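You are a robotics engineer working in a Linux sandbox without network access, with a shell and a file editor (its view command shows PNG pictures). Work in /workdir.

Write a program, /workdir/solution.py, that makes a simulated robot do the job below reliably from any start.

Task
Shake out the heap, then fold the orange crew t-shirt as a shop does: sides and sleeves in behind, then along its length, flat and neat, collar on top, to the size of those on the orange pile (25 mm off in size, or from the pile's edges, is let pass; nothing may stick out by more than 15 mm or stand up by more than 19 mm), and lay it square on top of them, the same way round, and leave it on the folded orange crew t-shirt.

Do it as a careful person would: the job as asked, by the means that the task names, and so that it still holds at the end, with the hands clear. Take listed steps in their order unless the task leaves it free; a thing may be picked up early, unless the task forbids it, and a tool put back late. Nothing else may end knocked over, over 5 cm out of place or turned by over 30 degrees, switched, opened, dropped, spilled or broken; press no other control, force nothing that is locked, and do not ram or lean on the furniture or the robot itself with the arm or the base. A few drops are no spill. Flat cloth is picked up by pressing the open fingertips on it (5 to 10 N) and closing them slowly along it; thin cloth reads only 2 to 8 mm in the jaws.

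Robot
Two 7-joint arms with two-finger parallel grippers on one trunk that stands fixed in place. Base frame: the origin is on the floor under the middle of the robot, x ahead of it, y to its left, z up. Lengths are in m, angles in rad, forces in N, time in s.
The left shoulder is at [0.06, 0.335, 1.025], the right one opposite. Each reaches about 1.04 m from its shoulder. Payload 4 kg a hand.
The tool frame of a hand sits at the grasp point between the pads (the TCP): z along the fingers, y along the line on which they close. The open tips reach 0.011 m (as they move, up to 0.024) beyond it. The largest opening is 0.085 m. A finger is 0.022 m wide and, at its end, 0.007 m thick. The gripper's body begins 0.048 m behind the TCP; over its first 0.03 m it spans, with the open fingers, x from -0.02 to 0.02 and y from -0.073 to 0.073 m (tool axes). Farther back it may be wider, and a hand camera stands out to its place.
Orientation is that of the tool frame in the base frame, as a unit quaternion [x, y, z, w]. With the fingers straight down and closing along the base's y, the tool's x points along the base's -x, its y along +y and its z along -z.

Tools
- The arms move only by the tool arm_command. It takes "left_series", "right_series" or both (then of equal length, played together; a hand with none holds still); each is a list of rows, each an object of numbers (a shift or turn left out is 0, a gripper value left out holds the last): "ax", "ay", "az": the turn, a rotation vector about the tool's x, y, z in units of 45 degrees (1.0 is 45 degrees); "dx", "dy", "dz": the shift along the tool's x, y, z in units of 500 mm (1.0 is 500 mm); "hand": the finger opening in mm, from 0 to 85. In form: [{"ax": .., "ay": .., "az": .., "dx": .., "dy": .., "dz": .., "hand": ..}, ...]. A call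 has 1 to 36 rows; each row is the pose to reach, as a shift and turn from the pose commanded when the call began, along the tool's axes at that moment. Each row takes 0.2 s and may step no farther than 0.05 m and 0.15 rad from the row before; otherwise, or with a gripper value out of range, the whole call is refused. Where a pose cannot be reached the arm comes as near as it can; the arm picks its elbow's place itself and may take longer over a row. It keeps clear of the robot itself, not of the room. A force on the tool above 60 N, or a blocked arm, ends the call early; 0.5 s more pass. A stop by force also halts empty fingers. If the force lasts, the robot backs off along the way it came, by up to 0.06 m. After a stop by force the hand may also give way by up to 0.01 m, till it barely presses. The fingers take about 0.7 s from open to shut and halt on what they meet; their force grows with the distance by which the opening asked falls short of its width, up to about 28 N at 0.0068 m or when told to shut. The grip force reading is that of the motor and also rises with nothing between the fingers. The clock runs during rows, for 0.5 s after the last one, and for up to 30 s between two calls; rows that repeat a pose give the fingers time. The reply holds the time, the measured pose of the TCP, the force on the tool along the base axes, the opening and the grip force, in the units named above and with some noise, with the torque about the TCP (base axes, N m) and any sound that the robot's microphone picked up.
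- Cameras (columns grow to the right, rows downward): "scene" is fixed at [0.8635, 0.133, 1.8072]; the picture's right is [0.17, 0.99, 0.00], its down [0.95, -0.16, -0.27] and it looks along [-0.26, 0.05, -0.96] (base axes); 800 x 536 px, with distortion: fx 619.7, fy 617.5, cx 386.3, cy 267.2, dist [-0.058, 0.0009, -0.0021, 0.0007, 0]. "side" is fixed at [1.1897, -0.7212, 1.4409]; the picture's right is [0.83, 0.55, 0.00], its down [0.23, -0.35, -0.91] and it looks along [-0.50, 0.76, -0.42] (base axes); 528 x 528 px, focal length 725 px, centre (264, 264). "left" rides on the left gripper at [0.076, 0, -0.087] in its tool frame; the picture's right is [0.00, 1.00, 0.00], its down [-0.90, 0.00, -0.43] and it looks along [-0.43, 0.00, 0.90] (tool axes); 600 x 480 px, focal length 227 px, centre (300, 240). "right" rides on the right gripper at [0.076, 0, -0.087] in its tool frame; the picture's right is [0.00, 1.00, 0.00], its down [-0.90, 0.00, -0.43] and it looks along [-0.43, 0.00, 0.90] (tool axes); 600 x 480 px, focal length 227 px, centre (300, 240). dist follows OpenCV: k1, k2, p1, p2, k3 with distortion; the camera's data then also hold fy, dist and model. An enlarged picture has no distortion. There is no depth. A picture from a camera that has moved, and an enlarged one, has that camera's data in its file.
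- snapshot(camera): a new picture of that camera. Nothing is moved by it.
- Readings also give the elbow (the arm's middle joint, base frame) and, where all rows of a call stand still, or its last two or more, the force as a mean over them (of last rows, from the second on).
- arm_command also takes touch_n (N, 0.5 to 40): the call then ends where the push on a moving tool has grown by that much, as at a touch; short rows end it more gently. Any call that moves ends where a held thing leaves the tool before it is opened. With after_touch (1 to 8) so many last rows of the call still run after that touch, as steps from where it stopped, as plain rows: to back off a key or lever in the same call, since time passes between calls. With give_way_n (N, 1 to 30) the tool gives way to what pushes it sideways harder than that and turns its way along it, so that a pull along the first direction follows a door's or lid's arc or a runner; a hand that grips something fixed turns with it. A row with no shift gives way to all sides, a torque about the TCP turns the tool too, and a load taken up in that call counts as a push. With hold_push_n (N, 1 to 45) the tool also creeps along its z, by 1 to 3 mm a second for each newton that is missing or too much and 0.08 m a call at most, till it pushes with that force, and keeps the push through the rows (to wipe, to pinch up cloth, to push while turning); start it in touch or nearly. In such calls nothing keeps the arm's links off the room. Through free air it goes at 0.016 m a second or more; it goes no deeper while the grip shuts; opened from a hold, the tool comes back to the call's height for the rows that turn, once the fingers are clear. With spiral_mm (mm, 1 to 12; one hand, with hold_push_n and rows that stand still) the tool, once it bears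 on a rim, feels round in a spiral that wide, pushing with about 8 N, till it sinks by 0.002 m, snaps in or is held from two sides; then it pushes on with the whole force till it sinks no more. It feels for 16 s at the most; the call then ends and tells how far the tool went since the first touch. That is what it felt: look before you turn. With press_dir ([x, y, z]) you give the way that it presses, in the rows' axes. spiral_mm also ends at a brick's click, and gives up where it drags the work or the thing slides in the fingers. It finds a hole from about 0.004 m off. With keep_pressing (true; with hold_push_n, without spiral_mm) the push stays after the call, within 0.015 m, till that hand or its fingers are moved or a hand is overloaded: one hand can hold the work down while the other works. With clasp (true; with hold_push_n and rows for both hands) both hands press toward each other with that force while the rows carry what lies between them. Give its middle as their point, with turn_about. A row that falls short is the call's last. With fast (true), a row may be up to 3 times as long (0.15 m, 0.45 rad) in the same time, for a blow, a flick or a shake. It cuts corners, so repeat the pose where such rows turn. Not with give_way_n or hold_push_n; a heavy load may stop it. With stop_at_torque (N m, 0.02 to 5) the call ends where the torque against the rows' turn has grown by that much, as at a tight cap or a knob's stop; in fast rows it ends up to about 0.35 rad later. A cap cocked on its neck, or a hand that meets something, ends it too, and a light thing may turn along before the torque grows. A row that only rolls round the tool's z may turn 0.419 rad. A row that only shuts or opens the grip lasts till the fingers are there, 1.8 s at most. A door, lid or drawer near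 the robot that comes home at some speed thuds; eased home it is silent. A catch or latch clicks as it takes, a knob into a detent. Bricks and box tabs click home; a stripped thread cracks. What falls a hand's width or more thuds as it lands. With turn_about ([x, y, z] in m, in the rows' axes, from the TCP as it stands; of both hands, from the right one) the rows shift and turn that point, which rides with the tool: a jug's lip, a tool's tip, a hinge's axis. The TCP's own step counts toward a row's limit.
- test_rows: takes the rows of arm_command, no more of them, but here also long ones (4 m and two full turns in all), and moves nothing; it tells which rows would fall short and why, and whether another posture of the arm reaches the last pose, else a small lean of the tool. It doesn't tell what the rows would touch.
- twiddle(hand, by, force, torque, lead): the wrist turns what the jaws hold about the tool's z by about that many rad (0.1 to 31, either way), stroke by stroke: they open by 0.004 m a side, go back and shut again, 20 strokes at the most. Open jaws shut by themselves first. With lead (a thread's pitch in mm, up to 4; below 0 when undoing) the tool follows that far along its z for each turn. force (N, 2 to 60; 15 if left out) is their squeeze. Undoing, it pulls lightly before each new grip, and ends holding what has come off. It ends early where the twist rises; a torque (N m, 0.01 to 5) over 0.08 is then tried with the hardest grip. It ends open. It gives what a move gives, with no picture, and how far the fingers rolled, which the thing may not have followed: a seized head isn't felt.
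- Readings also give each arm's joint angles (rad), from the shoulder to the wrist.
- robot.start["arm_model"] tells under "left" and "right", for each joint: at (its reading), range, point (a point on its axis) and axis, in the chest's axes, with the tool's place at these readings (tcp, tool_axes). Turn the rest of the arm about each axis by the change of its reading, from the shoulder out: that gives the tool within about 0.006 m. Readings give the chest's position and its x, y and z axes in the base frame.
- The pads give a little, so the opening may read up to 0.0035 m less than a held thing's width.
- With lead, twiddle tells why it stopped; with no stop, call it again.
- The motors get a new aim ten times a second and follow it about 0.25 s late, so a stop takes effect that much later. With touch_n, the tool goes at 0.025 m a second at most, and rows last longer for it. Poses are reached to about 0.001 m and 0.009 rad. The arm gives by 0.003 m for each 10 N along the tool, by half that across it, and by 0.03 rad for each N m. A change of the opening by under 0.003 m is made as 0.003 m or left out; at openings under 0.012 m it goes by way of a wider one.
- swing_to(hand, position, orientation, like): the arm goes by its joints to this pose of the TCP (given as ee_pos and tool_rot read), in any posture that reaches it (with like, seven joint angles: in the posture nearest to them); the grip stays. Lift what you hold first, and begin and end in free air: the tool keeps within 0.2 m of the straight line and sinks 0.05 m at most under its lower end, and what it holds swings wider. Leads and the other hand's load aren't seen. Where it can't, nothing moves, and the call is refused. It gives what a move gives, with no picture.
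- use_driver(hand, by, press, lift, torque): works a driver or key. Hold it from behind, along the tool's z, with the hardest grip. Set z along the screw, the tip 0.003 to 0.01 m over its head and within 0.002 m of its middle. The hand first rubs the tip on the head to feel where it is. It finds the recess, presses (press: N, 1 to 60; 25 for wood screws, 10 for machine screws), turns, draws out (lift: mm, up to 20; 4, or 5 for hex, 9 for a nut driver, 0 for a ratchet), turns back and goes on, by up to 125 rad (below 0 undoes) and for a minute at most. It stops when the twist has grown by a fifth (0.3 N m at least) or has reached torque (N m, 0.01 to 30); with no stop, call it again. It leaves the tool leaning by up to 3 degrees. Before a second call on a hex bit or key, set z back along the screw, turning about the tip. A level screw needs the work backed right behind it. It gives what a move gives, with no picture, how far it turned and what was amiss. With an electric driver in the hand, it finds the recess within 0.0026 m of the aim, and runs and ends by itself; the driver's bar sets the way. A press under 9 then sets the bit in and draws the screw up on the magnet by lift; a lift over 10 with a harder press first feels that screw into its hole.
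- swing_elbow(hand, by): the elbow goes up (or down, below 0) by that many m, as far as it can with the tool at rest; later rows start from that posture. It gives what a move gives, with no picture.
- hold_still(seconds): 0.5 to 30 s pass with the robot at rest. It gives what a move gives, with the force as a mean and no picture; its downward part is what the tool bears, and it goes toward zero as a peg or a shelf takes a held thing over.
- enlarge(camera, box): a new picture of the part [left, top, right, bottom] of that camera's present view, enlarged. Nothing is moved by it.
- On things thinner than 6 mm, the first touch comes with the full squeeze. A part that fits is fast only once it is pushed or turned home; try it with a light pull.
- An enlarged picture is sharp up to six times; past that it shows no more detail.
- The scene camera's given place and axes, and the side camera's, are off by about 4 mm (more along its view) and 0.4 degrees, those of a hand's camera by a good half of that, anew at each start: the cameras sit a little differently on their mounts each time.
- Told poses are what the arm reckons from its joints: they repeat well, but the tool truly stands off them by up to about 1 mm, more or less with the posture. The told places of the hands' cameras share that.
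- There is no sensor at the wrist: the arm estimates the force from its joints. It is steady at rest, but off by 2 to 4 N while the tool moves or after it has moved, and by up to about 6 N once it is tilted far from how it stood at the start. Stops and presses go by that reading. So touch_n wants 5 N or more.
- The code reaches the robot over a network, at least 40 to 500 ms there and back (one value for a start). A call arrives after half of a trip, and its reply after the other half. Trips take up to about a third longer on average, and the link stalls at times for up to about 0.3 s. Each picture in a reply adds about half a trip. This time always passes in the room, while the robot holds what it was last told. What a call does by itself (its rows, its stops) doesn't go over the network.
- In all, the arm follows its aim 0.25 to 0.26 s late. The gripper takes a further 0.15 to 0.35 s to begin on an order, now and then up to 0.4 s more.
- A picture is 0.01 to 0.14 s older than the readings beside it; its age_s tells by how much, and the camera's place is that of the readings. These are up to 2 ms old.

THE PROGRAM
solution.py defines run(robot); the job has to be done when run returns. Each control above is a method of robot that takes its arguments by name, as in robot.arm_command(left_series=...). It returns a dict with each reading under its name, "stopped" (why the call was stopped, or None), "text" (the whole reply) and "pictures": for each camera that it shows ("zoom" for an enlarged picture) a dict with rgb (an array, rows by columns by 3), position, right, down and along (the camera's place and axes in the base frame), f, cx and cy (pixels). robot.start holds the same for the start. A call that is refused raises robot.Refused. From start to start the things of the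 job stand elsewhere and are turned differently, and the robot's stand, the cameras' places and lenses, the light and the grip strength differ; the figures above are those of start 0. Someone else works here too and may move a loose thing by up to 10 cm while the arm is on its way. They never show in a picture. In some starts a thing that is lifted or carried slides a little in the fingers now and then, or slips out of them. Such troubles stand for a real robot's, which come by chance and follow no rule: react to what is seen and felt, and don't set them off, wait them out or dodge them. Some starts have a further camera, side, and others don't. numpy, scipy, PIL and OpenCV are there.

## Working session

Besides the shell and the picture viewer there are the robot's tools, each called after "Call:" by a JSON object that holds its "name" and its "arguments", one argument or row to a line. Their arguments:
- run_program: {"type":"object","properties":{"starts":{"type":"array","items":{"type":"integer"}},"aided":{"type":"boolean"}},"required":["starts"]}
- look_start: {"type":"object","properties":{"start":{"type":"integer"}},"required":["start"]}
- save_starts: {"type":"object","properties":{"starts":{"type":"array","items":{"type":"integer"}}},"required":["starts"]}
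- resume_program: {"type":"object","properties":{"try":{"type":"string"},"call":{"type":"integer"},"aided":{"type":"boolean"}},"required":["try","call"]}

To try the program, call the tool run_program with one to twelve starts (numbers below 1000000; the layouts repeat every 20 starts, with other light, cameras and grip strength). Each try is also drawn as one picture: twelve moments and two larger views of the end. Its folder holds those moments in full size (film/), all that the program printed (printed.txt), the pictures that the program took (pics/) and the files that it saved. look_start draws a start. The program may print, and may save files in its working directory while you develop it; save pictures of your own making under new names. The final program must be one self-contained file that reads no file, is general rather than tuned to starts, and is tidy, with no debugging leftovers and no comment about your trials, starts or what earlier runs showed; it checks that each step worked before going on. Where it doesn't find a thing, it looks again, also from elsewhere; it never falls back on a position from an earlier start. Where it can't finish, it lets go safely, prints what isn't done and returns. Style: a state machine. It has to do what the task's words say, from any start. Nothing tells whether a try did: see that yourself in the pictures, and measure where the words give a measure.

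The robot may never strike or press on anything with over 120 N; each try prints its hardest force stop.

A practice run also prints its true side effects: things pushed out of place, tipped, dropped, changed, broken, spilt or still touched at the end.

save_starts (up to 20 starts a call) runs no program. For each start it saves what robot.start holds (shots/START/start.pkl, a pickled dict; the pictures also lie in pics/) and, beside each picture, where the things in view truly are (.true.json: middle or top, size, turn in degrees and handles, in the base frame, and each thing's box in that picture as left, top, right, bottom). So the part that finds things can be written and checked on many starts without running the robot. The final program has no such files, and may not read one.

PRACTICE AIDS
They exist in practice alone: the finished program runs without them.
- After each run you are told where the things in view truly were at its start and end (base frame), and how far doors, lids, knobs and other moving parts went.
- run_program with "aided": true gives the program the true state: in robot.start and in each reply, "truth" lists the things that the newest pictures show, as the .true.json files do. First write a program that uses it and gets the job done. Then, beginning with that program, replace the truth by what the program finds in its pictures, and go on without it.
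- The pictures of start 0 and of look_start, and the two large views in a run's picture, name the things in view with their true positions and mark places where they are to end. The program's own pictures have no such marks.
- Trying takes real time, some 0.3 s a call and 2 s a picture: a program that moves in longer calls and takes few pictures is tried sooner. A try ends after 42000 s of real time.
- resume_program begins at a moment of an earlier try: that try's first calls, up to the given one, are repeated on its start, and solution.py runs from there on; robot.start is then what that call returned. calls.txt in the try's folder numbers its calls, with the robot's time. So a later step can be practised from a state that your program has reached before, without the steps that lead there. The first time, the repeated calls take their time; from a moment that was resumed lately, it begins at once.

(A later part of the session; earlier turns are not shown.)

```bash
cd /workdir; cat dev/ov8.py; cat dev/ov_log.py; cat dev/build.sh dev/sh.sh
```

```text
# ======================= dev overlay: batch 8 =======================
H=-np.pi/2
VAR={ # side L: bite, sleeve bite, wipe, roll | side R | top: bite yaw wipe drop arc | carry
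537.2:((.02,.025,.013,0),(.028,.035,.013,0),(.028,H,.026,.026,1),('A',.012,.012,.025,.022,0,.9)),
674.3:((.02,.025,0,0),(.028,.035,0,0),(.028,H,0,.026,1),('C',H,.05,.012,0)),
556.4:((.02,.025,.008,0),(.028,.035,.008,0),(.022,H,.018,.02,1),('A',.012,.012,.025,0,0,.9)),
701.7:((.025,.03,.018,0),(.025,.03,.013,.9),(.028,0,.026,.026,1),('A',0,.008,.02,0,.95,.3)),
531.3:((.025,.03,.013,.9),(.02,.025,.013,0),(.028,H,.02,.06,1),('C',H,.06,.018,1)),
596.2:((.028,.035,.008,0),(.02,.025,.008,0),(.022,H,.026,.026,.7),('A',0,.008,.03,.022,.4,.9)),
606.6:((.016,.02,.013,0),(.025,.03,.018,0),(.028,0,.018,.02,1),('A',.012,.016,.035,0,0,.6)),
701.71:((.028,.035,.013,0),(.016,.02,0,0),(.035,H,.026,.026,1),('C',0,.05,.014,0)),
684.0:((.025,.03,.008,.9),(.025,.03,.013,0),(.022,H,0,.08,1),('A',.012,.012,.02,.015,0,1.0)),
629.2:((.025,.03,.013,0),(.025,.03,.008,.9),(.028,0,0,.026,1),('C',H,.06,.018,0)),
701.6:((.02,.025,.018,0),(.02,.025,.018,0),(.035,H,.018,.02,.7),('C',0,.06,.018,1)),
655.4:((.025,.03,0,.9),(.025,.03,.013,0),(.028,H,.026,.026,1),('C',H,.04,.008,0))}

class DevJob(Job):
    def note(s,tag):
        sc=s.scene; R=s.robot
        R.log('==',tag,'level',sc.level,'edge',float(sc.near_edge),'lane',sc.lane(),'pile',sc.pile_centre(),round(np.degrees(sc.pile.frame.heading),1),float(sc.pile.length),float(sc.pile.width),'top',float(sc.pile_level))
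    def measure_pile(s):
        super().measure_pile(); s.note('measured'); s.robot.log('   true',{k:v for k,v in s.robot.T.get('orange pile',{}).items() if k in('top','size','yaw')})
    def grasp(s,plan):
        def logged(deeper):
            spots=plan(deeper); K=s.robot.keys()
            for h,sp in spots.items():
                s.robot.log('   spot',h,sp.place,'deeper',deeper,'open',float(sp.opening),'fingers',sp.turn.apply(UP),*([] if K is None else ['key dist',np.linalg.norm(K[:,:2]-sp.place,axis=1)]))
            return spots
        r=super().grasp(logged)
        if s.hem is not None: s.robot.dev_snap(*r)
        return r
    def corner_spot(s,hand,corner,inset,yaw=None):
        K=s.robot.keys()
        if K is not None and s.state=='hang_by_sleeves':
            k=max(K[2:4],key=lambda k:distance(k,s.arms.tip(OTHER[hand])))
            if distance(k[:2],corner)>0.15 and k[2]<0.78: s.robot.log('   TRUTH USED for sleeve',k,'found',corner); corner=k[:2]+0.003*unit(s.scene.shirt.centre-k[:2])
        return super().corner_spot(hand,corner,inset,yaw)
    def survey(s):
        sh=s.scene.shirt; hem=find_hem(sh) if s.shaken else None
        s.robot.log('   survey area',float(sh.area),'print',sh.shows_print(),'hem',hem and (hem.origin.round(3).tolist(),round(hem.heading,3),lies_flat(sh,hem),round(-hem.of(sh.outline)[0].min(),3)))
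        nxt=super().survey()
        if hem and s.spreads>=2 and not sh.shows_print() and nxt.__name__!='fold_sides': s.robot.log('   FORCED fold'); return s.fold_sides
        return nxt
    def pair(s,hand,point,level):
        for dy in (-0.05,0.05):
            turn=aim(0,0.43); tip=raised(point,level+0.42)+(0,dy,0)-turn.apply([0.076,0,-0.087-TCP_TO_TIP])
            s.arms.move({hand:[Via(tip,turn,OPEN)]},0.13); s.arms.move({hand:[Via(tip,turn)]}); s.robot.enlarge(camera=hand,box=[140,112,460,368])
    def fold_side(s,side):
        super().fold_side(side); s.robot.enlarge(camera='right',box=[150,20,450,290]); s.robot.dev_snap('side')
        s.robot.log('   after side',side,'widths',np.diff(s.scene.shirt.sides(s.hem,np.linspace(-0.6,-0.03,8)),axis=0)[0])
    def fold_length(s):
        super().fold_length(); b=fit_block(s.scene.shirt); s.robot.log('   packet',b.frame.origin,round(np.degrees(b.frame.heading),1),float(b.length),float(b.width))
        s.robot.dev_snap('side'); s.pair('right',b.frame.at(b.length/2,0),s.scene.level); s.look()
        return s.carry if CARRY[0]=='A' else s.carry_c
    def carry_c(s):
        _,yaw,opening,inset,swing=CARRY
        scene=s.scene; s.measure_pile(); pile,top=scene.pile,scene.pile_level
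        def plan(deeper):
            packet=fit_block(scene.shirt); spots={}
            for hand in HANDS:
                sign=SIDE[hand]; side=scene.shirt.sides(packet.frame,[0.03,0.045,0.06])[int(sign>0)].mean()
                across=side-sign*(0.035 if yaw else inset+deeper)
                edge=scene.shirt.ends(packet.frame,[side-sign*0.035])[0,0]
                along=edge+(inset+deeper if yaw else 0.016)
                spots[hand]=Spot(packet.frame.at(along,across),aim(packet.frame.heading+yaw,0),opening,goal=(packet,across))
            return spots
        spots=s.grasp(plan); L=0.36
        def at(hand,along,h,tilt,pace=None,limit=FULL_REACH-0.008):
            across=spots[hand].goal[1]
            while reach('right',raised(pile.frame.at(along,spots['right'].goal[1]),top+h))>limit: along-=0.004
            return Via(raised(pile.frame.at(along,across),top+h),Rotation.from_rotvec(raised(-tilt*pile.frame.across,0))*aim(pile.frame.heading+yaw,0),None,pace)
        s.arms.move({h:[Via(s.table(sp.goal[0].frame.at(0.04,sp.goal[1]),0.14),pace=0.04),Via(s.table(sp.goal[0].frame.at(0.14,sp.goal[1]),top-scene.level+L+0.05),pace=0.04),at(h,0.12,L+0.05,0.6,0.05)] for h,sp in spots.items()})
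        s.robot.dev_snap('side','scene')
        if swing: seq=[(pile.length-0.22,L+0.03,1.0,0.05,1.0),(pile.length-0.03,L+0.03,1.1,0.1,1.035),(pile.length-0.05,L-0.1,1.1,0.14,1.035),(0.14,0.14,0.8,0.08,1.03),(0.012,0.018,0,0.03,1.05)]
        else: seq=[(pile.length+0.07,L+0.04,1.2,0.045,1.052),(pile.length+0.06,L-0.02,1.2,0.03,1.052),(0.15,0.15,0.8,0.04,1.05),(0.012,0.018,0,0.03,1.05)]
        s.arms.move({h:[at(h,*q) for q in seq] for h in HANDS})
        s.arms.release({h:[Via(s.arms.tip(h)+(-0.01,0,0.09))] for h in HANDS},0.045)
        return s.inspect
    def inspect(s):
        s.robot.dev_snap('side'); super().inspect(); sc=s.scene; s.robot.dev_snap('side','scene'); s.robot.log('   FINAL',s.robot.shirt(),s.robot.T.get('orange pile'))
        s.pair('left',sc.pile_centre(),sc.pile_level)
        for along,across in ((0.02,0.08),(0.02,-0.08)):
            p=raised(sc.pile.frame.at(along,across),sc.pile_level+0.02); turn=aim(sc.pile.frame.heading,0)
            s.arms.move({'left':[Via(p+0.07*UP,turn,0.06,0.1),Via(p,pace=0.02)]})
            s.arms.play({'left':[s.arms.pose('left')]*4},hold_push_n=8)
            s.arms.move({'left':[Via(p+0.08*UP)]})
        s.pair('left',sc.pile_centre(),sc.pile_level); s.robot.dev_snap('side')
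    def run(s):
        state=s.begin
        while state:
            s.state=state.__name__; s.robot.log('== STATE',s.state)
            try: state=state()
            except (Trouble,s.robot.Refused) as e:
                s.robot.log('== TROUBLE',s.state,e,s.robot.where()); print(s.state,e); s.robot.dev_snap('scene','side'); s.troubles+=1
                state=s.recover if s.troubles<8 and s.scene and (s.hem is None or time.time()-s.robot.w0<6000) else None
class DevArms(Arms):
    def release(s,ways,opening=0.045):
        s.robot.dev_snap('scene','side',*(ways if s.job.hem is not None else [])); super().release(ways,opening)
    def shake(s,times):
        super().shake(times); s.robot.dev_snap('scene','side')
    def move(s,ways,*a,**k):
        super().move(ways,*a,**k)
        if s.holding and s.job.state in('fold_length','carry'): s.robot.dev_snap('side')
def run(robot):
    global SIDE_BITE,SLEEVE_BITE,SIDE_WIPE,SIDE_ROLL,TOP_BITE,TOP_YAW,TOP_WIPE,TOP_DROP,TOP_ARC,CARRY,TOP_PULL,TOP_EXTRA
    global CARRY_SLIDE,CARRY_INSET,CARRY_BACK,CARRY_WIPE,CARRY_TILT0,CARRY_TILT1
    R=Proxy(robot); key=round(robot.start['pictures']['scene']['f'],1)
    if key==701.7 and R.T['orange pile']['top'][0]>0.69: key=701.71
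    l,r,(TOP_BITE,TOP_YAW,TOP_WIPE,TOP_DROP,TOP_ARC),CARRY=VAR[key]; R.log('VAR',VAR[key])
    SIDE_BITE,SLEEVE_BITE,SIDE_WIPE,SIDE_ROLL=[dict(left=a,right=b) for a,b in zip(l,r)]
    if CARRY[0]=='A': CARRY_SLIDE,CARRY_INSET,CARRY_BACK,CARRY_WIPE,CARRY_TILT0,CARRY_TILT1=CARRY[1:]
    else: TOP_PULL,TOP_EXTRA=0.06,0.0
    global displacement
    real=displacement
    def displacement(*a):
        r=real(*a); R.log('   shift',r); return r
    job=DevJob(R); job.arms=DevArms(R); job.arms.job=job
    try: job.run()
    except Exception as e:
        R.armed=False; R.log(traceback.format_exc()); print('error',repr(e)); R.dev_snap('scene','side','left','right')


# ======================= dev overlay: logging =======================
import time, traceback
class Wall(Exception): pass
class Proxy:
    WALL=12600
    def __init__(s,robot):
        s.r=robot; s.start=robot.start; s.Refused=robot.Refused; s.f=open('log.txt','a'); s.w0=time.time(); s.calls=0; s.last=robot.start; s.T={}; s.take(robot.start); s.armed=True
    def log(s,*a):
        print(*[np.round(x,3).tolist() if isinstance(x,(np.ndarray,float)) else x for x in a],file=s.f,flush=True)
    def take(s,r):
        for t in r.get('truth') or []: s.T[t['name']]=t
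    def shirt(s): return s.T.get('orange crew t-shirt')
    def keys(s):
        t=s.shirt(); return np.array(t['own_corners']+[t['neck']]) if t else None
    def where(s):
        return '/'.join([f.name for f in traceback.extract_stack() if f.name not in ('<module>','run','where','call','say','play','move','<lambda>','<dictcomp>') and not f.name.startswith(('_','dev_')) and f.filename==s.file][-4:])
    file=(lambda:0).__code__.co_filename
    def __getattr__(s,name):
        fn=getattr(s.r,name)
        def call(**kw):
            if s.armed and time.time()-s.w0>s.WALL: s.armed=False; raise Wall()
            s.calls+=1
            try: r=fn(**kw)
            except s.Refused as e: s.log('#%d'%s.calls,name,s.where(),'REFUSED',str(e)[:300]); raise
            s.take(r)
            if name in('snapshot','enlarge'): s.log('  ',name,kw['camera'],'call',s.calls,s.where())
            else: s.last=r; s.say(name,kw)
            return r
        return call
    def say(s,name,kw):
        l=s.last; n=len(kw.get('left_series') or kw.get('right_series') or [])
        tip=lambda h:np.array(l[h+'_ee_pos'])+TCP_TO_TIP*Rotation.from_quat(l[h+'_tool_rot']).apply(UP)
        s.log('#%d'%s.calls,s.where()+'[%d]'%n,'t',l['time'],'wall %d'%(time.time()-s.w0),*[x for h in HANDS for x in (h[0].upper(),tip(h),round(l[h+'_finger_gap']*1000,1),l[h+'_grasp_force'],l[h+'_ft_force'])])
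        for line in l['text'].split('\n'):
            if 'joints allow' not in line and (': ' not in line[:48] or 'reach' in line or 'stop' in line or 'sound' in line): s.log('     !',line[:230])
        s.log('     J',np.round(l['left_joint angles'],1),np.round(l['right_joint angles'],1))
        if s.shirt(): s.log('     K',s.keys(),s.shirt()['lies_open'],s.shirt()['top_z'])
    def dev_snap(s,*cams):
        for c in cams:
            if c in s.start['pictures']: s.snapshot(camera=c)
#!/bin/bash
# build.sh [overlay]  -> solution.py
cd /workdir; cat src/[1-5]_*.py > /tmp/core.py
if [ -n "$1" ]; then cat /tmp/core.py "$@" > solution.py; else cp /tmp/core.py solution.py; fi
#!/bin/bash
# short log view
grep -v '^     [JK]\|snapshot\|enlarge' "$1" | sed 's/\[0.0, 0.0, 0.0\]//g; s#grasp/grasp#grasp#; s#release/release#release#; s#fold_sides/##; s#fold_side/fold_side#fold_side#; s#fold_length/fold_length#fold_length#; s#hang_by_sleeves#sleeves#; s#grasp/press_and_shut#pinch#' | cut -c1-${2:-200}
```

```bash
cd /workdir; dev/sh.sh runs/010_start1216/log.txt 230 | head -90
```

```text
VAR ((0.02, 0.025, 0.018, 0), (0.02, 0.025, 0.018, 0), (0.035, -1.5707963267948966, 0.018, 0.02, 0.7), ('C', 0, 0.06, 0.018, 1))
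== STATE begin
#1 begin/swing[0] t 8.5 wall 22 L [0.45, 0.436, 1.091] 85.1 0.0 [2.6, -1.5, 0.3] R [0.49, -0.2, 1.29] 85.1 0.1 [-3.0, -1.7, -0.2]
#2 begin/swing[0] t 15.9 wall 63 L [0.49, 0.14, 1.29] 85.1 0.1 [0.9, -1.5, -0.8] R [0.49, -0.2, 1.29] 85.1 0.0 [0.0, -1.6, -1.1]
#4 begin[3] t 18.6 wall 81 L [0.489, 0.439, 1.29] 85.1 0.0 [0.1, -3.7, 0.0] R [0.49, -0.2, 1.29] 85.1 0.0 [-1.4, -1.4, 0.4]
#6 begin/measure_pile/measure_pile/over_pile[2] t 20.8 wall 93 L [0.672, 0.406, 1.187] 85.1 0.1 [0.3, -2.9, -0.5] R [0.49, -0.201, 1.29] 85.1 0.0 [-2.1, -2.3, -0.5]
== measured level 0.74 edge 0.396 lane -0.116 pile [0.704, 0.414] 13.3 0.354 0.285 top 0.788
   true {'top': [0.707, 0.412, 0.785], 'size': [0.3, 0.37], 'yaw': -78.0}
#8 begin/look[3] t 22.7 wall 105 L [0.49, 0.14, 1.29] 85.1 0.0 [-0.6, -1.4, -1.7] R [0.49, -0.199, 1.29] 85.1 0.0 [-0.7, -0.8, 0.4]
== STATE survey
   survey area 0.045 print False hem None
== STATE pick
   spot right [0.577, -0.091] deeper 0.0 open 0.045 fingers [0.0, -0.0, -1.0] key dist [0.107, 0.157, 0.021, 0.18, 0.191]
#11 pick/grasp[5] t 26.0 wall 122 L [0.49, 0.139, 1.289] 85.1 0.1 [-0.8, -1.0, -1.0] R [0.575, -0.089, 0.85] 45.1 0.0 [-2.4, -2.1, 0.2]
   shift [-0.002, 0.0]
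#13 pick/grasp[4] t 28.0 wall 179 L [0.49, 0.139, 1.289] 85.1 0.0 [-0.2, -1.4, -1.0] R [0.575, -0.091, 0.742] 45.1 0.0 [-0.9, -2.1, -0.3]
#14 pick/pinch[3] t 31.3 wall 574 L [0.489, 0.139, 1.289] 85.1 0.0 [-0.1, -1.3, -1.1] R [0.577, -0.089, 0.742] 4.5 21.8 [-1.4, 1.1, 8.1]
#15 pick/grasp[1] t 32.2 wall 628 L [0.49, 0.139, 1.289] 85.1 0.1 [0.0, -1.4, -1.4] R [0.574, -0.092, 0.758] 4.5 21.9 [-0.8, -0.5, -1.2]
== STATE trail
#16 trail[10] t 36.0 wall 822 L [0.5, 0.388, 1.191] 85.1 0.0 [-2.0, -2.6, 0.5] R [0.66, -0.013, 1.621] 4.5 21.3 [-3.2, -6.0, -1.9]
#17 trail/shake/shake[9] t 39.3 wall 967 L [0.5, 0.388, 1.191] 85.1 0.1 [1.8, -0.5, -0.8] R [0.661, -0.012, 1.621] 4.5 21.7 [-3.3, -3.5, -1.9]
#20 trail[17] t 45.3 wall 1245 L [0.49, 0.14, 1.29] 85.1 0.0 [-0.3, -1.7, -3.2] R [0.602, -0.61, 1.157] 4.5 21.3 [-3.2, -1.5, -0.6]
   spot left [0.659, -0.139] deeper 0.0 open 0.045 fingers [0.125, -0.099, -0.987] key dist [0.015, 0.33, 0.475, 0.176, 0.469]
#22 trail/grasp[5] t 48.6 wall 1414 L [0.651, -0.132, 0.852] 45.1 0.1 [-0.8, 0.9, -0.8] R [0.602, -0.61, 1.158] 4.5 21.8 [-0.8, -1.6, -1.3]
   shift [-0.002, 0.0]
#24 trail/grasp[4] t 51.4 wall 1553 L [0.657, -0.139, 0.743] 45.1 0.0 [-0.9, -0.7, -0.7] R [0.602, -0.61, 1.158] 4.5 21.4 [-1.9, -2.3, -0.8]
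#25 trail/pinch[3] t 57.5 wall 1867 L [0.657, -0.143, 0.743] 6.4 3.6 [-1.8, -3.4, 7.9] R [0.602, -0.61, 1.158] 4.5 22.3 [-2.1, -1.1, -1.7]
#26 trail/grasp[1] t 59.0 wall 1943 L [0.656, -0.139, 0.756] 3.8 21.5 [1.1, 0.3, -1.4] R [0.602, -0.61, 1.158] 4.5 21.2 [-1.6, -1.3, -2.3]
== STATE <lambda>
#27 span/hold_up[8] t 61.8 wall 2075 L [0.618, 0.131, 1.4] 3.8 21.6 [1.1, -1.3, -1.4] R [0.621, -0.492, 1.4] 4.5 21.8 [-2.9, -0.8, -2.3]
#28 span/pull_taut[23] t 63.6 wall 2155 L [0.619, 0.147, 1.399] 3.8 22.2 [0.9, -3.3, -2.0] R [0.621, -0.512, 1.399] 4.5 21.4 [-2.3, -1.4, -0.9]
     ! stopped in row 6 (left hand): the force on the tool changed by as much as was asked; the commanded pose now lies on the row's line, as far along as the tool got
#29 span/pull_taut[1] t 65.3 wall 2233 L [0.618, 0.139, 1.399] 3.8 22.2 [-0.9, 0.1, -2.9] R [0.621, -0.505, 1.399] 4.5 22.4 [-2.5, -2.7, -2.8]
#32 span/release[5] t 69.2 wall 2462 L [0.619, 0.139, 1.399] 3.8 21.8 [-1.1, -2.2, -2.4] R [0.542, -0.584, 1.429] 60.5 0.0 [-3.5, -3.5, -0.1]
== STATE trail
#33 trail[7] t 72.0 wall 2586 L [0.66, -0.253, 1.62] 3.5 22.2 [-2.6, -2.9, -5.3] R [0.5, -0.653, 1.191] 85.1 0.0 [-3.1, -0.7, 0.5]
#34 trail/shake/shake[9] t 74.6 wall 2714 L [0.774, -0.307, 1.397] 3.5 22.5 [0.7, 2.9, 5.1] R [0.5, -0.651, 1.191] 85.1 0.2 [0.0, -0.6, -0.8]
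     ! stops so far: 1
     ! stopped in row 9 (left hand): the arm was blocked; the commanded pose is now the measured one
== TROUBLE trail a hand met something 
== STATE recover
#39 recover/release[4] t 79.3 wall 2927 L [0.786, -0.327, 1.328] 3.5 22.0 [-2.1, -2.3, -4.0] R [0.5, -0.653, 1.271] 60.5 0.0 [-2.1, -0.5, -0.7]
     ! stops so far: 1
== STATE trail
#40 trail[5] t 81.3 wall 3014 L [0.661, -0.252, 1.62] 3.5 21.6 [-2.1, -3.5, -5.5] R [0.5, -0.651, 1.19] 85.1 0.0 [-2.9, -1.3, 1.3]
     ! stops so far: 1
#41 trail/shake/shake[9] t 83.8 wall 3119 L [0.794, -0.325, 1.324] 3.5 21.9 [3.1, -3.8, -7.1] R [0.5, -0.651, 1.191] 85.1 0.0 [-2.2, -2.1, -0.4]
     ! stops so far: 2
     ! stopped in row 9 (left hand): the arm was blocked; the commanded pose is now the measured one
== TROUBLE trail a hand met something 
== STATE recover
#46 recover/release[4] t 87.1 wall 3255 L [0.792, -0.329, 1.313] 3.5 21.7 [-3.1, -4.9, -5.5] R [0.499, -0.651, 1.271] 60.5 0.2 [-2.3, -0.2, -0.7]
     ! stops so far: 2
== STATE trail
#47 trail[5] t 89.2 wall 3330 L [0.66, -0.251, 1.62] 3.5 21.1 [-2.9, -3.7, -5.8] R [0.501, -0.653, 1.19] 85.1 0.1 [-2.1, -2.9, -0.5]
     ! stops so far: 2
#48 trail/shake/shake[9] t 91.8 wall 3439 L [0.784, -0.328, 1.325] 3.5 21.8 [1.7, -7.4, -9.4] R [0.5, -0.654, 1.191] 85.1 0.0 [-2.3, -1.1, 0.3]
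     ! stops so far: 3
     ! stopped in row 9 (left hand): the arm was blocked; the commanded pose is now the measured one
== TROUBLE trail a hand met something 
== STATE recover
#51 recover[17] t 97.8 wall 3702 L [0.541, 0.021, 0.835] 3.5 21.4 [1.2, -0.4, -0.1] R [0.5, -0.653, 1.191] 85.1 0.1 [-1.7, -1.6, 0.0]
     ! stops so far: 3
#54 recover/look/release[8] t 103.5 wall 3824 L [0.492, 0.138, 1.29] 84.8 0.0 [-2.3, -1.2, -2.2] R [0.49, -0.201, 1.289] 85.1 0.0 [-2.7, -0.8, 0.6]
     ! stops so far: 3
== STATE survey
   survey area 0.091 print False hem None
== STATE pick
   spot right [0.432, 0.02] deeper 0.0 open 0.045 fingers [0.0, -0.0, -1.0] key dist [0.019, 0.232, 0.369, 0.435, 0.387]
#57 pick/grasp[5] t 107.1 wall 3836 L [0.491, 0.137, 1.29] 84.8 0.1 [-0.4, -1.4, 0.0] R [0.433, 0.021, 0.851] 45.1 0.0 [-0.1, -0.7, -0.7]
     ! stops so far: 3
   shift [-0.004, 0.0]
#59 pick/grasp[4] t 109.8 wall 3907 L [0.491, 0.137, 1.29] 84.8 0.1 [-0.2, -2.0, 0.3] R [0.428, 0.019, 0.741] 45.1 0.2 [0.1, -2.3, 2.1]
     ! stops so far: 3
#60 pick/pinch[3] t 113.0 wall 4132 L [0.491, 0.137, 1.29] 84.8 0.0 [-0.2, -2.1, 0.3] R [0.429, 0.02, 0.742] 3.8 21.3 [0.5, -1.0, 7.6]
     ! stops so far: 3
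#61 pick/grasp[1] t 113.9 wall 4212 L [0.491, 0.137, 1.29] 84.8 0.2 [-1.2, -2.3, -0.1] R [0.427, 0.019, 0.759] 3.5 22.5 [0.6, 0.4, -1.0]
     ! stops so far: 3
== STATE trail
#62 trail[10] t 117.8 wall 4498 L [0.499, 0.389, 1.191] 84.8 0.0 [-0.1, -0.8, -1.5] R [0.659, -0.01, 1.62] 3.5 21.7 [-3.0, -4.5, -0.9]
     ! stops so far: 3
#63 trail/shake/shake[9] t 120.3 wall 4661 L [0.499, 0.389, 1.192] 84.8 0.0 [0.0, -1.4, -1.2] R [0.656, -0.011, 1.623] 3.5 22.0 [-2.3, -4.7, -1.5]
     ! stops so far: 3
#66 trail[17] t 125.8 wall 4942 L [0.49, 0.14, 1.289] 84.8 0.1 [0.2, -1.0, -0.6] R [0.6, -0.613, 1.16] 3.5 22.1 [-1.9, -0.5, -2.6]
     ! stops so far: 3
   spot left [0.656, -0.144] deeper 0.0 open 0.045 fingers [0.124, -0.1, -0.987] key dist [0.472, 0.375, 0.009, 0.363, 0.121]
#68 trail/grasp[5] t 129.2 wall 5087 L [0.647, -0.137, 0.851] 44.8 0.2 [-0.6, -2.2, -1.2] R [0.601, -0.612, 1.159] 3.5 22.1 [-1.4, -1.8, -1.9]
     ! stops so far: 3
   shift [0.0, 0.002]
#70 trail/grasp[4] t 131.8 wall 5208 L [0.655, -0.141, 0.743] 44.8 0.6 [1.0, -2.4, 1.3] R [0.601, -0.612, 1.159] 3.5 21.8 [-3.1, -1.3, -1.8]
```

```bash
cd /workdir; dev/sh.sh runs/010_start1063/log.txt 230 | head -24; ls runs/010_start1063/pics | head
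```

```text
VAR ((0.025, 0.03, 0.018, 0), (0.025, 0.03, 0.013, 0.9), (0.028, 0, 0.026, 0.026, 1), ('A', 0, 0.008, 0.02, 0, 0.95, 0.3))
== STATE begin
#1 begin/swing[0] t 8.5 wall 23 L [0.469, 0.417, 1.018] 85.3 0.1 [0.5, 0.7, 0.6] R [0.49, -0.2, 1.29] 85.3 0.1 [1.9, 1.3, 1.6]
#2 begin/swing[0] t 15.4 wall 53 L [0.49, 0.14, 1.29] 85.3 0.0 [0.8, 2.2, -0.5] R [0.49, -0.2, 1.29] 85.3 0.0 [0.4, 0.1, 1.4]
#4 begin[3] t 18.0 wall 70 L [0.491, 0.439, 1.291] 85.3 0.1 [0.2, 0.9, 1.3] R [0.49, -0.2, 1.29] 85.3 0.0 [1.8, 1.7, 0.6]
#6 begin/measure_pile/measure_pile/over_pile[2] t 20.2 wall 82 L [0.633, 0.442, 1.188] 85.3 0.5 [-1.2, 1.1, 1.2] R [0.49, -0.2, 1.29] 85.3 0.1 [0.9, 1.1, 0.4]
== TROUBLE begin the pile is not in view 
== STATE recover
#12 recover/look/release[7] t 24.9 wall 118 L [0.49, 0.139, 1.287] 85.3 0.1 [1.8, 1.6, 0.4] R [0.49, -0.2, 1.29] 85.3 0.1 [2.1, 2.2, 1.3]
== STATE survey
   survey area 0.046 print False hem None
== STATE pick
   spot right [0.574, -0.084] deeper 0.0 open 0.045 fingers [0.0, -0.0, -1.0] key dist [0.099, 0.153, 0.016, 0.173, 0.191]
#15 pick/grasp[5] t 27.6 wall 132 L [0.49, 0.14, 1.287] 85.3 0.0 [0.6, 0.8, 0.3] R [0.575, -0.083, 0.849] 45.2 0.0 [1.2, 1.2, 0.3]
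   shift [-0.002, -0.006]
#17 pick/grasp[4] t 29.5 wall 177 L [0.49, 0.14, 1.287] 85.3 0.1 [0.9, 1.2, 1.2] R [0.572, -0.09, 0.741] 45.2 0.1 [-0.9, -0.5, 2.0]
#18 pick/pinch[3] t 32.6 wall 551 L [0.49, 0.14, 1.287] 85.3 0.0 [0.2, 0.6, 2.0] R [0.573, -0.088, 0.742] 5.1 18.5 [-1.1, 2.8, 7.6]
#19 pick/grasp[1] t 33.5 wall 605 L [0.49, 0.14, 1.287] 85.3 0.0 [1.2, 0.5, 1.3] R [0.571, -0.09, 0.758] 4.8 17.6 [-0.2, -0.3, -1.3]
== STATE trail
#20 trail[10] t 37.5 wall 794 L [0.498, 0.452, 1.19] 85.3 0.1 [3.0, 1.7, 1.7] R [0.659, 0.05, 1.619] 4.8 17.4 [2.3, 5.0, -1.6]
#21 trail/shake/shake[9] t 40.0 wall 901 L [0.498, 0.451, 1.19] 85.3 0.1 [0.0, -0.2, 1.4] R [0.657, 0.049, 1.623] 4.8 17.9 [-0.4, 2.2, -0.1]
#24 trail[18] t 46.5 wall 1196 L [0.491, 0.14, 1.289] 85.3 0.0 [-0.2, 0.2, -0.5] R [0.602, -0.549, 1.157] 4.8 17.1 [1.3, 1.4, -0.7]
   spot left [0.691, -0.075] deeper 0.0 open 0.045 fingers [0.1, -0.065, -0.993] key dist [0.017, 0.248, 0.484, 0.15, 0.462]
#26 trail/grasp[5] t 49.2 wall 1337 L [0.684, -0.07, 0.849] 45.2 0.1 [0.4, 0.6, -0.5] R [0.602, -0.549, 1.158] 4.8 17.0 [1.4, 1.6, 1.2]
000_left.json
000_left.png
000_right.json
000_right.png
000_scene.json
000_scene.png
000_side.json
000_side.png
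005_left.json
005_left.png
```

```bash
cd /workdir; grep -n -A4 '^#2[789] \|^#3[34] ' runs/010_start1216/log.txt | cut -c1-260; ls runs/010_start1216/pics | head -60 | tr '\n' ' '
```

```text
72:#27 span/hold_up[8] t 61.8 wall 2075 L [0.618, 0.131, 1.4] 3.8 21.6 [1.1, -1.3, -1.4] R [0.621, -0.492, 1.4] 4.5 21.8 [-2.9, -0.8, -2.3]
73-     J [0.6, 0.3, 0.3, 0.7, 0.2, 1.4, -0.4] [-0.4, 0.3, 0.1, 0.6, -0.3, 1.5, 0.4]
74-     K [[0.614, 0.132, 1.405], [0.601, -0.101, 1.058], [0.614, -0.491, 1.39], [0.631, -0.078, 0.931], [0.635, -0.413, 1.112]] 0.16 1.431
75:#28 span/pull_taut[23] t 63.6 wall 2155 L [0.619, 0.147, 1.399] 3.8 22.2 [0.9, -3.3, -2.0] R [0.621, -0.512, 1.399] 4.5 21.4 [-2.3, -1.4, -0.9]
76-     ! stopped in row 6 (left hand): the force on the tool changed by as much as was asked; the commanded pose now lies on the row's line, as far along as the tool got
77-     J [0.6, 0.2, 0.2, 0.7, 0.2, 1.4, -0.3] [-0.4, 0.3, 0.1, 0.6, -0.4, 1.5, 0.4]
78-     K [[0.614, 0.148, 1.404], [0.612, -0.105, 1.066], [0.614, -0.511, 1.389], [0.638, -0.078, 0.937], [0.629, -0.416, 1.116]] 0.15 1.43
79:#29 span/pull_taut[1] t 65.3 wall 2233 L [0.618, 0.139, 1.399] 3.8 22.2 [-0.9, 0.1, -2.9] R [0.621, -0.505, 1.399] 4.5 22.4 [-2.5, -2.7, -2.8]
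80-     J [0.6, 0.2, 0.2, 0.7, 0.2, 1.4, -0.3] [-0.4, 0.3, 0.1, 0.6, -0.3, 1.5, 0.4]
81-     K [[0.614, 0.141, 1.404], [0.611, -0.104, 1.062], [0.614, -0.504, 1.389], [0.639, -0.078, 0.932], [0.629, -0.414, 1.114]] 0.16 1.43
82-   snapshot scene call 30 span/release
83-   snapshot side call 31 span/release
--
88:#33 trail[7] t 72.0 wall 2586 L [0.66, -0.253, 1.62] 3.5 22.2 [-2.6, -2.9, -5.3] R [0.5, -0.653, 1.191] 85.1 0.0 [-3.1, -0.7, 0.5]
89-     J [1.0, 0.6, 0.6, 0.7, 0.3, -0.1, -0.8] [-0.7, 0.4, 0.2, 0.9, -0.3, 1.6, 0.8]
90-     K [[0.656, -0.248, 1.618], [0.675, -0.191, 1.227], [0.584, -0.235, 0.884], [0.733, -0.197, 1.118], [0.67, -0.254, 0.972]] 0.06 1.649
91:#34 trail/shake/shake[9] t 74.6 wall 2714 L [0.774, -0.307, 1.397] 3.5 22.5 [0.7, 2.9, 5.1] R [0.5, -0.651, 1.191] 85.1 0.2 [0.0, -0.6, -0.8]
92-     ! stops so far: 1
93-     ! stopped in row 9 (left hand): the arm was blocked; the commanded pose is now the measured one
94-     J [0.9, 0.9, 0.5, 0.7, 0.3, -0.2, -0.8] [-0.7, 0.4, 0.2, 0.9, -0.3, 1.6, 0.8]
95-     K [[0.77, -0.302, 1.397], [0.794, -0.344, 0.995], [0.748, -0.351, 0.741], [0.772, -0.464, 0.907], [0.753, -0.371, 0.77]] 0.07 1.427
000_left.json 000_left.png 000_right.json 000_right.png 000_scene.json 000_scene.png 000_side.json 000_side.png 005_left.json 005_left.png 007_left.json 007_left.png 009_left.json 009_left.png 012_left.json 012_left.png 013_right.json 013_right.png 015_right.json 015_right.png 024_scene.json 024_scene.png 025_side.json 025_side.png 028_left.json 028_left.png 030_left.json 030_left.png 040_scene.json 040_scene.png 041_side.json 041_side.png 046_scene.json 046_scene.png 047_side.json 047_side.png 048_scene.json 048_scene.png 049_side.json 049_side.png 054_scene.json 054_scene.png 055_side.json 055_side.png 056_scene.json 056_scene.png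 057_side.json 057_side.png 062_scene.json 062_scene.png 063_side.json 063_side.png 066_scene.json 066_scene.png 067_side.json 067_side.png 070_left.json 070_left.png 071_right.json 071_right.png 
```

```bash
cd /workdir; cat dev/pk.py dev/montage.py dev/cam.py dev/mock.py
```

```text
"""pk.py out cols width RUNGLOB pattern[:index] ... : pictures by log pattern"""
import sys,glob,re,cv2,numpy as np
def index(d):
    fs=sorted(glob.glob(d+'/pics/*.png')); fs=[f for f in fs if '/000_' not in f]
    calls=[l.rstrip('\n') for l in open(d+'/log.txt') if re.match(r'#\d+|   (snapshot|enlarge)',l)]
    out=[]; i=0
    for l in calls:
        if l.startswith('#'): continue
        cam='zoom' if 'enlarge' in l else l.split()[1]
        while i<len(fs) and not fs[i].endswith(cam+'.png'): i+=1
        if i<len(fs): out.append((fs[i],l.strip())); i+=1
    return out
def tile(f,label,w,crop=None):
    im=cv2.imread(f) if f else np.zeros((4,5,3),np.uint8); h=int(w*0.85); s=min(w/im.shape[1],h/im.shape[0]); im=cv2.resize(im,None,fx=s,fy=s,interpolation=cv2.INTER_AREA if s<1 else cv2.INTER_CUBIC)
    t=np.zeros((h,w,3),np.uint8); t[:im.shape[0],:im.shape[1]]=im[:h,:w]; cv2.putText(t,label,(3,14),0,0.45,(0,0,0),3); cv2.putText(t,label,(3,14),0,0.45,(0,255,255),1); return t
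if __name__=='__main__':
    out,cols,w=sys.argv[1],int(sys.argv[2]),int(sys.argv[3]); ims=[]
    for d in [x for g in sys.argv[4].split(',') for x in sorted(glob.glob(g))]:
        I=index(d)
        for p in sys.argv[5:]:
            p,_,k=p.partition('@'); m=[x for x in I if re.search(p,x[1])]
            sel=m if k=='*' else [m[int(k or 0)]] if len(m)>int(k or 0)>=-len(m) else [(None,'')]
            ims+=[tile(f,d.split('start')[-1]+' '+(f or '').split('/')[-1][:-4],w) for f,l in sel]
    ims+=[np.zeros_like(ims[0])]*(-len(ims)%cols)
    cv2.imwrite(out,np.vstack([np.hstack(ims[i:i+cols]) for i in range(0,len(ims),cols)]))
import cv2, numpy as np, sys
def montage(ims, cols, w=None, labels=None):
    if w:
        ims=[cv2.resize(i,(w,int(i.shape[0]*w/i.shape[1])),interpolation=cv2.INTER_AREA if w<i.shape[1] else cv2.INTER_CUBIC) for i in ims]
    H=max(i.shape[0] for i in ims); W=max(i.shape[1] for i in ims)
    rows=(len(ims)+cols-1)//cols
    out=np.zeros((rows*H,cols*W,3),np.uint8)
    for k,i in enumerate(ims):
        if i.ndim==2: i=cv2.cvtColor(i,cv2.COLOR_GRAY2BGR)
        r,c=divmod(k,cols); out[r*H:r*H+i.shape[0],c*W:c*W+i.shape[1]]=i
        if labels:
            cv2.putText(out,str(labels[k]),(c*W+4,r*H+18),0,0.55,(0,0,0),3)
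            cv2.putText(out,str(labels[k]),(c*W+4,r*H+18),0,0.55,(0,255,255),1)
    return out
if __name__=='__main__':
    out,cols,w=sys.argv[1],int(sys.argv[2]),int(sys.argv[3])
    import os; fs=[f for f in sys.argv[4:] if os.path.exists(f)]
    cv2.imwrite(out,montage([cv2.imread(f) for f in fs],cols,w,[f.split('/')[-1][:-4] for f in fs]))
import cv2, numpy as np, json, pickle
def load(path):
    p=json.load(open(path[:-4]+'.json'))
    p={k:(np.array(v) if isinstance(v,list) else v) for k,v in p.items()}
    p['rgb']=cv2.imread(path)[:,:,::-1].copy()
    return p
def project(p,P):
    d=np.asarray(P,float)-p['position']
    z=d@p['along']; x=d@p['right']/z; y=d@p['down']/z
    if 'dist' in p:
        k1,k2,p1,p2,k3=p['dist']; r=x*x+y*y; s=1+k1*r+k2*r*r+k3*r**3
        x,y=x*s+2*p1*x*y+p2*(r+2*x*x), y*s+p1*(r+2*y*y)+2*p2*x*y
    u=p['f']*x+p['cx']; v=p.get('fy',p['f'])*y+p['cy']
    u=np.where(z>0.02,u,-1e4)
    return np.stack([u,v],-1)
def top(p,z=0.74,x0=0.25,x1=1.35,y0=-0.85,y1=0.95,res=0.002):
    xs=np.arange(x1,x0,-res); ys=np.arange(y1,y0,-res)
    X,Y=np.meshgrid(xs,ys,indexing='ij')
    uv=project(p,np.stack([X,Y,np.full_like(X,z)],-1)).astype(np.float32)
    return cv2.remap(p['rgb'],uv[...,0],uv[...,1],cv2.INTER_LINEAR)
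def grid(im,x1=1.35,y1=0.95,res=0.002):
    im=im.copy()
    for x in np.arange(0,1.5,0.1):
        r=int(round((x1-x)/res)); cv2.line(im,(0,r),(im.shape[1],r),(0,255,0),1); cv2.putText(im,'%.1f'%x,(0,r),0,0.4,(255,255,255))
    for y in np.arange(-1,1,0.1):
        c=int(round((y1-y)/res)); cv2.line(im,(c,0),(c,im.shape[0]),(0,255,0),1); cv2.putText(im,'%.1f'%y,(c,12),0,0.4,(255,255,255))
    return im
"""kinematic mock with a synthetic scene whose shirt follows the stages"""
import pickle,sys,numpy as np,os,glob,json,cv2,time
sys.path.insert(0,'/workdir/dev'); from kin import *
ns={}; exec(compile(open('/workdir/solution.py').read(),'solution.py','exec'),ns)
class Refused(Exception): pass
rng=np.random.default_rng(0); RES=0.002; O=np.array([-0.3,-1.2])
def px(P): return np.round((np.asarray(P)-O)[:,::-1]/RES).astype(np.int32)
noise=cv2.GaussianBlur(rng.normal(size=(1100,1300)).astype(np.float32),(0,0),2)[...,None]*40
def lay(poly,col,im):
    m=np.zeros(im.shape[:2],np.uint8); cv2.fillPoly(m,[px(poly)],1); im[m>0]=(np.array(col)+noise*0.7)[m>0]
def body(c,l=1,r=1):
    half=lambda w:[(0,.23),(.41,.23),(.54,.29),(.61,.2),(.67,.08),(.655,0)] if w else [(0,.146),(.648,.146),(.67,.08),(.655,0)]
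    return [(c[0]-u,c[1]+v) for u,v in half(l)]+[(c[0]-u,c[1]-v) for u,v in half(r)[::-1]]
class R:
    Refused=Refused
    def __init__(s,k):
        s.start=pickle.load(open(f'/workdir/shots/{k}/start.pkl','rb')); s.st=dict(s.start); s.t=0; s.rec=[]
        s.arm={h:Arm(s.start['arm_model'][h]) for h in ('left','right')}; t=[]
        for f in glob.glob(f'/workdir/shots/{k}/pics/*.true.json'):
            j=json.load(open(f)); t+=[x for x in (j if isinstance(j,list) else j['things']) if x['name']=='orange pile']
        s.start['truth']=t[:1]; s.P=t[0]; s.flip=k%20 in(1,4,12); s.lays=0; s.stage='heap'; s.shut=set()
        a=np.linspace(0,6.28,30); sg=-1 if s.flip else 1
        s.poly=np.array([0.65,0])+(0.11+0.04*(np.cos(a-4.0)>0.95))[:,None]*np.c_[np.cos(a),np.sin(a)]*sg; s.placed=False
    def tag(s):
        import traceback; return '/'.join(f.name for f in traceback.extract_stack() if f.name in('pick','trail','span','hang_by_sleeves','spread','fold_side','fold_length','carry','carry_c','inspect','pair','look','grasp','release'))
    def tip(s,h): return np.array(s.st[h+'_ee_pos'])+0.024*Rot.from_quat(s.st[h+'_tool_rot']).apply([0,0,1])
    def follow(s,kw):
        import traceback; w=[f.name for f in traceback.extract_stack()]; l,r=s.tip('left'),s.tip('right'); m=(l+r)/2
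        if 'trail' in w and 'grasp' not in w: s.poly=[(0.62,0.03),(0.72,-0.2),(0.7,-0.45),(0.55,-0.45),(0.54,-0.2)]
        if 'lay_toward_robot' in w:
            s.poly=[l[:2],(0.86,m[1]+0.14),(0.8,m[1]+0.02),r[:2]] if 'span' in w else [l[:2],(0.56,m[1]+.23),(0.93,m[1]+.23),(0.93,m[1]-.23),(0.56,m[1]-.23),r[:2]]
        elif 'draw' in w: s.c=(m[0]+0.017,m[1]); s.poly=body(s.c); s.folds=0
        if 'fold_side' in w and 'release' in w: s.folds+=1; s.poly=body(s.c,0,s.folds==1)
        if 'fold_length' in w and 'grasp' not in w and 'look' not in w and 'pair' not in w:
            s.poly=[(0.41,s.c[1]+.146),(0.72,s.c[1]+.146),(0.72,s.c[1]-.146),(0.41,s.c[1]-.146)]
        if 'fold_length' in w and 'release' in w:
            y=s.c[1]; s.poly=[(0.41,y+.146),(0.748,y+.146),(0.77,y+.08),(0.755,y),(0.77,y-.08),(0.748,y-.146),(0.41,y-.146)]
        if ('carry' in w or 'carry_c' in w) and 'release' in w: s.placed=True
    def render(s,h,zoom=1):
        r=Rot.from_quat(s.st[h+'_tool_rot']); p=dict(position=np.array(s.st[h+'_ee_pos'])+r.apply([0.076,0,-0.087]),right=r.apply([0,1,0]),down=r.apply([-0.903,0,-0.43]),along=r.apply([-0.43,0,0.903]),f=227.,cx=300.,cy=240.)
        u,v=np.meshgrid(np.arange(600),np.arange(480)); d=p['along']+((u-300)/227)[...,None]*p['right']+((v-240)/227)[...,None]*p['down']
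        def plane(im,z):
            t=(z-p['position'][2])/np.minimum(d[...,2],-1e-3); q=((p['position']+d*t[...,None])[...,:2]-O)/RES
            return cv2.remap(im,q[...,1].astype(np.float32),q[...,0].astype(np.float32),cv2.INTER_LINEAR)
        im=np.full((1100,1300,3),100,np.float32); lay([(.4,-.46),(1.22,-.46),(1.22,.78),(.4,.78)],(100,140,190),im)
        if not s.placed: lay(s.poly,(225,140,60),im)
        out=plane(im,0.74); a=np.radians(s.P['yaw']+90); U=np.array([np.cos(a),np.sin(a)]); V=np.array([-U[1],U[0]]); c=np.array(s.P['top'][:2])
        im=np.zeros((1100,1300,3),np.float32); lay([c+x*U+y*V for x,y in [(-.186,.143),(.164,.143),(.186,.08),(.17,0),(.186,-.08),(.164,-.143),(-.186,-.143)]],(225,140,60),im)
        lay([c+x*U+y*V for x,y in [(-.04,.04),(.04,.04),(.04,-.04),(-.04,-.04)]],(235,235,235),im)
        for z in (0.75,0.77,0.787+0.02*s.placed):
            o=plane(im,z); m=o[...,0]>150; out[m]=o[m]
        p['rgb']=np.clip(out,0,255).astype(np.uint8); return p
    def upd(s,h):
        a=s.arm[h]; p,Rm,_,P=a.fk(a.q); s.st[h+'_ee_pos']=p.tolist(); s.st[h+'_tool_rot']=Rot.from_matrix(Rm).as_quat().tolist(); s.st[h+'_joint angles']=a.q.tolist(); s.st[h+'_elbow']=P[3].tolist()
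    def links(s,h):
        a=s.arm[h]; p,Rm,_,P=a.fk(a.q); t=np.linspace(0,1,7)[:,None]
        return np.vstack([P[3]+(P[5]-P[3])*t,P[5]+(p-P[5])*t,p+Rm@[0.076,0,-0.087]])
    def arm_command(s,fast=False,**kw):
        text='a: b'; hs=[h for h in ('left','right') if h+'_series' in kw]; n=len(kw[hs[0]+'_series']); assert 1<=n<=36 and all(len(kw[h+'_series'])==n for h in hs)
        z={h:(np.array(s.st[h+'_ee_pos']),Rot.from_quat(s.st[h+'_tool_rot'])) for h in hs}; prev=dict(z); stop=None; near=9
        for i in range(n):
            dur=0.2; short=False
            for h in hs:
                x=kw[h+'_series'][i]; a=s.arm[h]; (p0,r0),(p,r)=z[h],prev[h]
                q=p0+r0.apply([x['dx']*.5,x['dy']*.5,x['dz']*.5]); u=r0*Rot.from_rotvec(np.array([x['ax'],x['ay'],x['az']])*np.pi/4); k=3 if fast else 1
                assert np.linalg.norm(q-p)<=0.05*k and (r.inv()*u).magnitude()<=0.15*k
                assert not(fast and 'hold_push_n' in kw)
                q0=a.q.copy()
                for f in (0.5,1): a.q,ep,er=a.ik(p+(q-p)*f,(r*Rot.from_rotvec((r.inv()*u).as_rotvec()*f)).as_matrix())
                dur=max(dur,np.abs(a.q-q0).max()/1.1); prev[h]=q,u; s.upd(h)
                if ep>0.005 or er>0.03: text+='\n%s out of reach row %d %.3f %.2f'%(h,i+1,ep,er); short=True
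                if 'hand' in x:
                    assert 0<=x['hand']<=85; s.st[h+'_finger_gap']=max(x['hand']/1000,0.003)
            s.rec.append((s.tag(),[(np.round(s.st[h+'_ee_pos'],4).tolist() if h not in hs else prev[h][0].round(4).tolist(),np.round(s.st[h+'_tool_rot'] if h not in hs else prev[h][1].as_quat(),4).tolist()) for h in ('left','right')])); s.t+=dur; A,B=s.links('left'),s.links('right'); near=min(near,np.linalg.norm(A[:,None]-B,axis=2).min())
            if 'touch_n' in kw and len(hs)==2:
                import traceback; w=[f.name for f in traceback.extract_stack()]
                if np.linalg.norm(s.tip('left')-s.tip('right'))>(0.79 if 'span' in w else 0.69 if 'hang_by_sleeves' in w else 0.425): stop='stopped in row %d: changed by as much as was asked'%(i+1); text+='\n'+stop; break
            if short: break
        if near<0.16: text+='\nARMS NEAR %.3f'%near
        s.t+=0.7+2*('hold_push_n' in kw); s.st['time']=round(s.t,1); s.st['text']=text; s.st['stopped']=stop; s.follow(kw)
        return dict(s.st)
    def swing_to(s,hand,position,orientation,like):
        a=s.arm[hand]; a.q,_,_=a.ik(np.array(position),Rot.from_quat(orientation).as_matrix(),np.array(like,float),80); s.upd(hand); s.t+=7.5; s.st['time']=round(s.t,1); s.st['text']='a: b'; s.st['stopped']=None; return dict(s.st)
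    def snapshot(s,camera): s.t+=0.25; return {'pictures':{camera:s.render(camera) if camera in s.arm else None}}
    def enlarge(s,camera,box): return {'pictures':{'zoom':s.render(camera)}}
for k in map(int,sys.argv[1:]):
    os.makedirs(f'/tmp/m/{k}',exist_ok=True); os.chdir(f'/tmp/m/{k}')
    if os.path.exists('log.txt'): os.remove('log.txt')
    r=R(k); ns['run'](r); pickle.dump(r.rec,open('rec.pkl','wb')); L=open('log.txt').read() if os.path.exists('log.txt') else ''; print(k,round(r.t),'s; shortfalls',L.count('out of reach'),'near',L.count('ARMS NEAR'),'swings',L.count('swing'))
```

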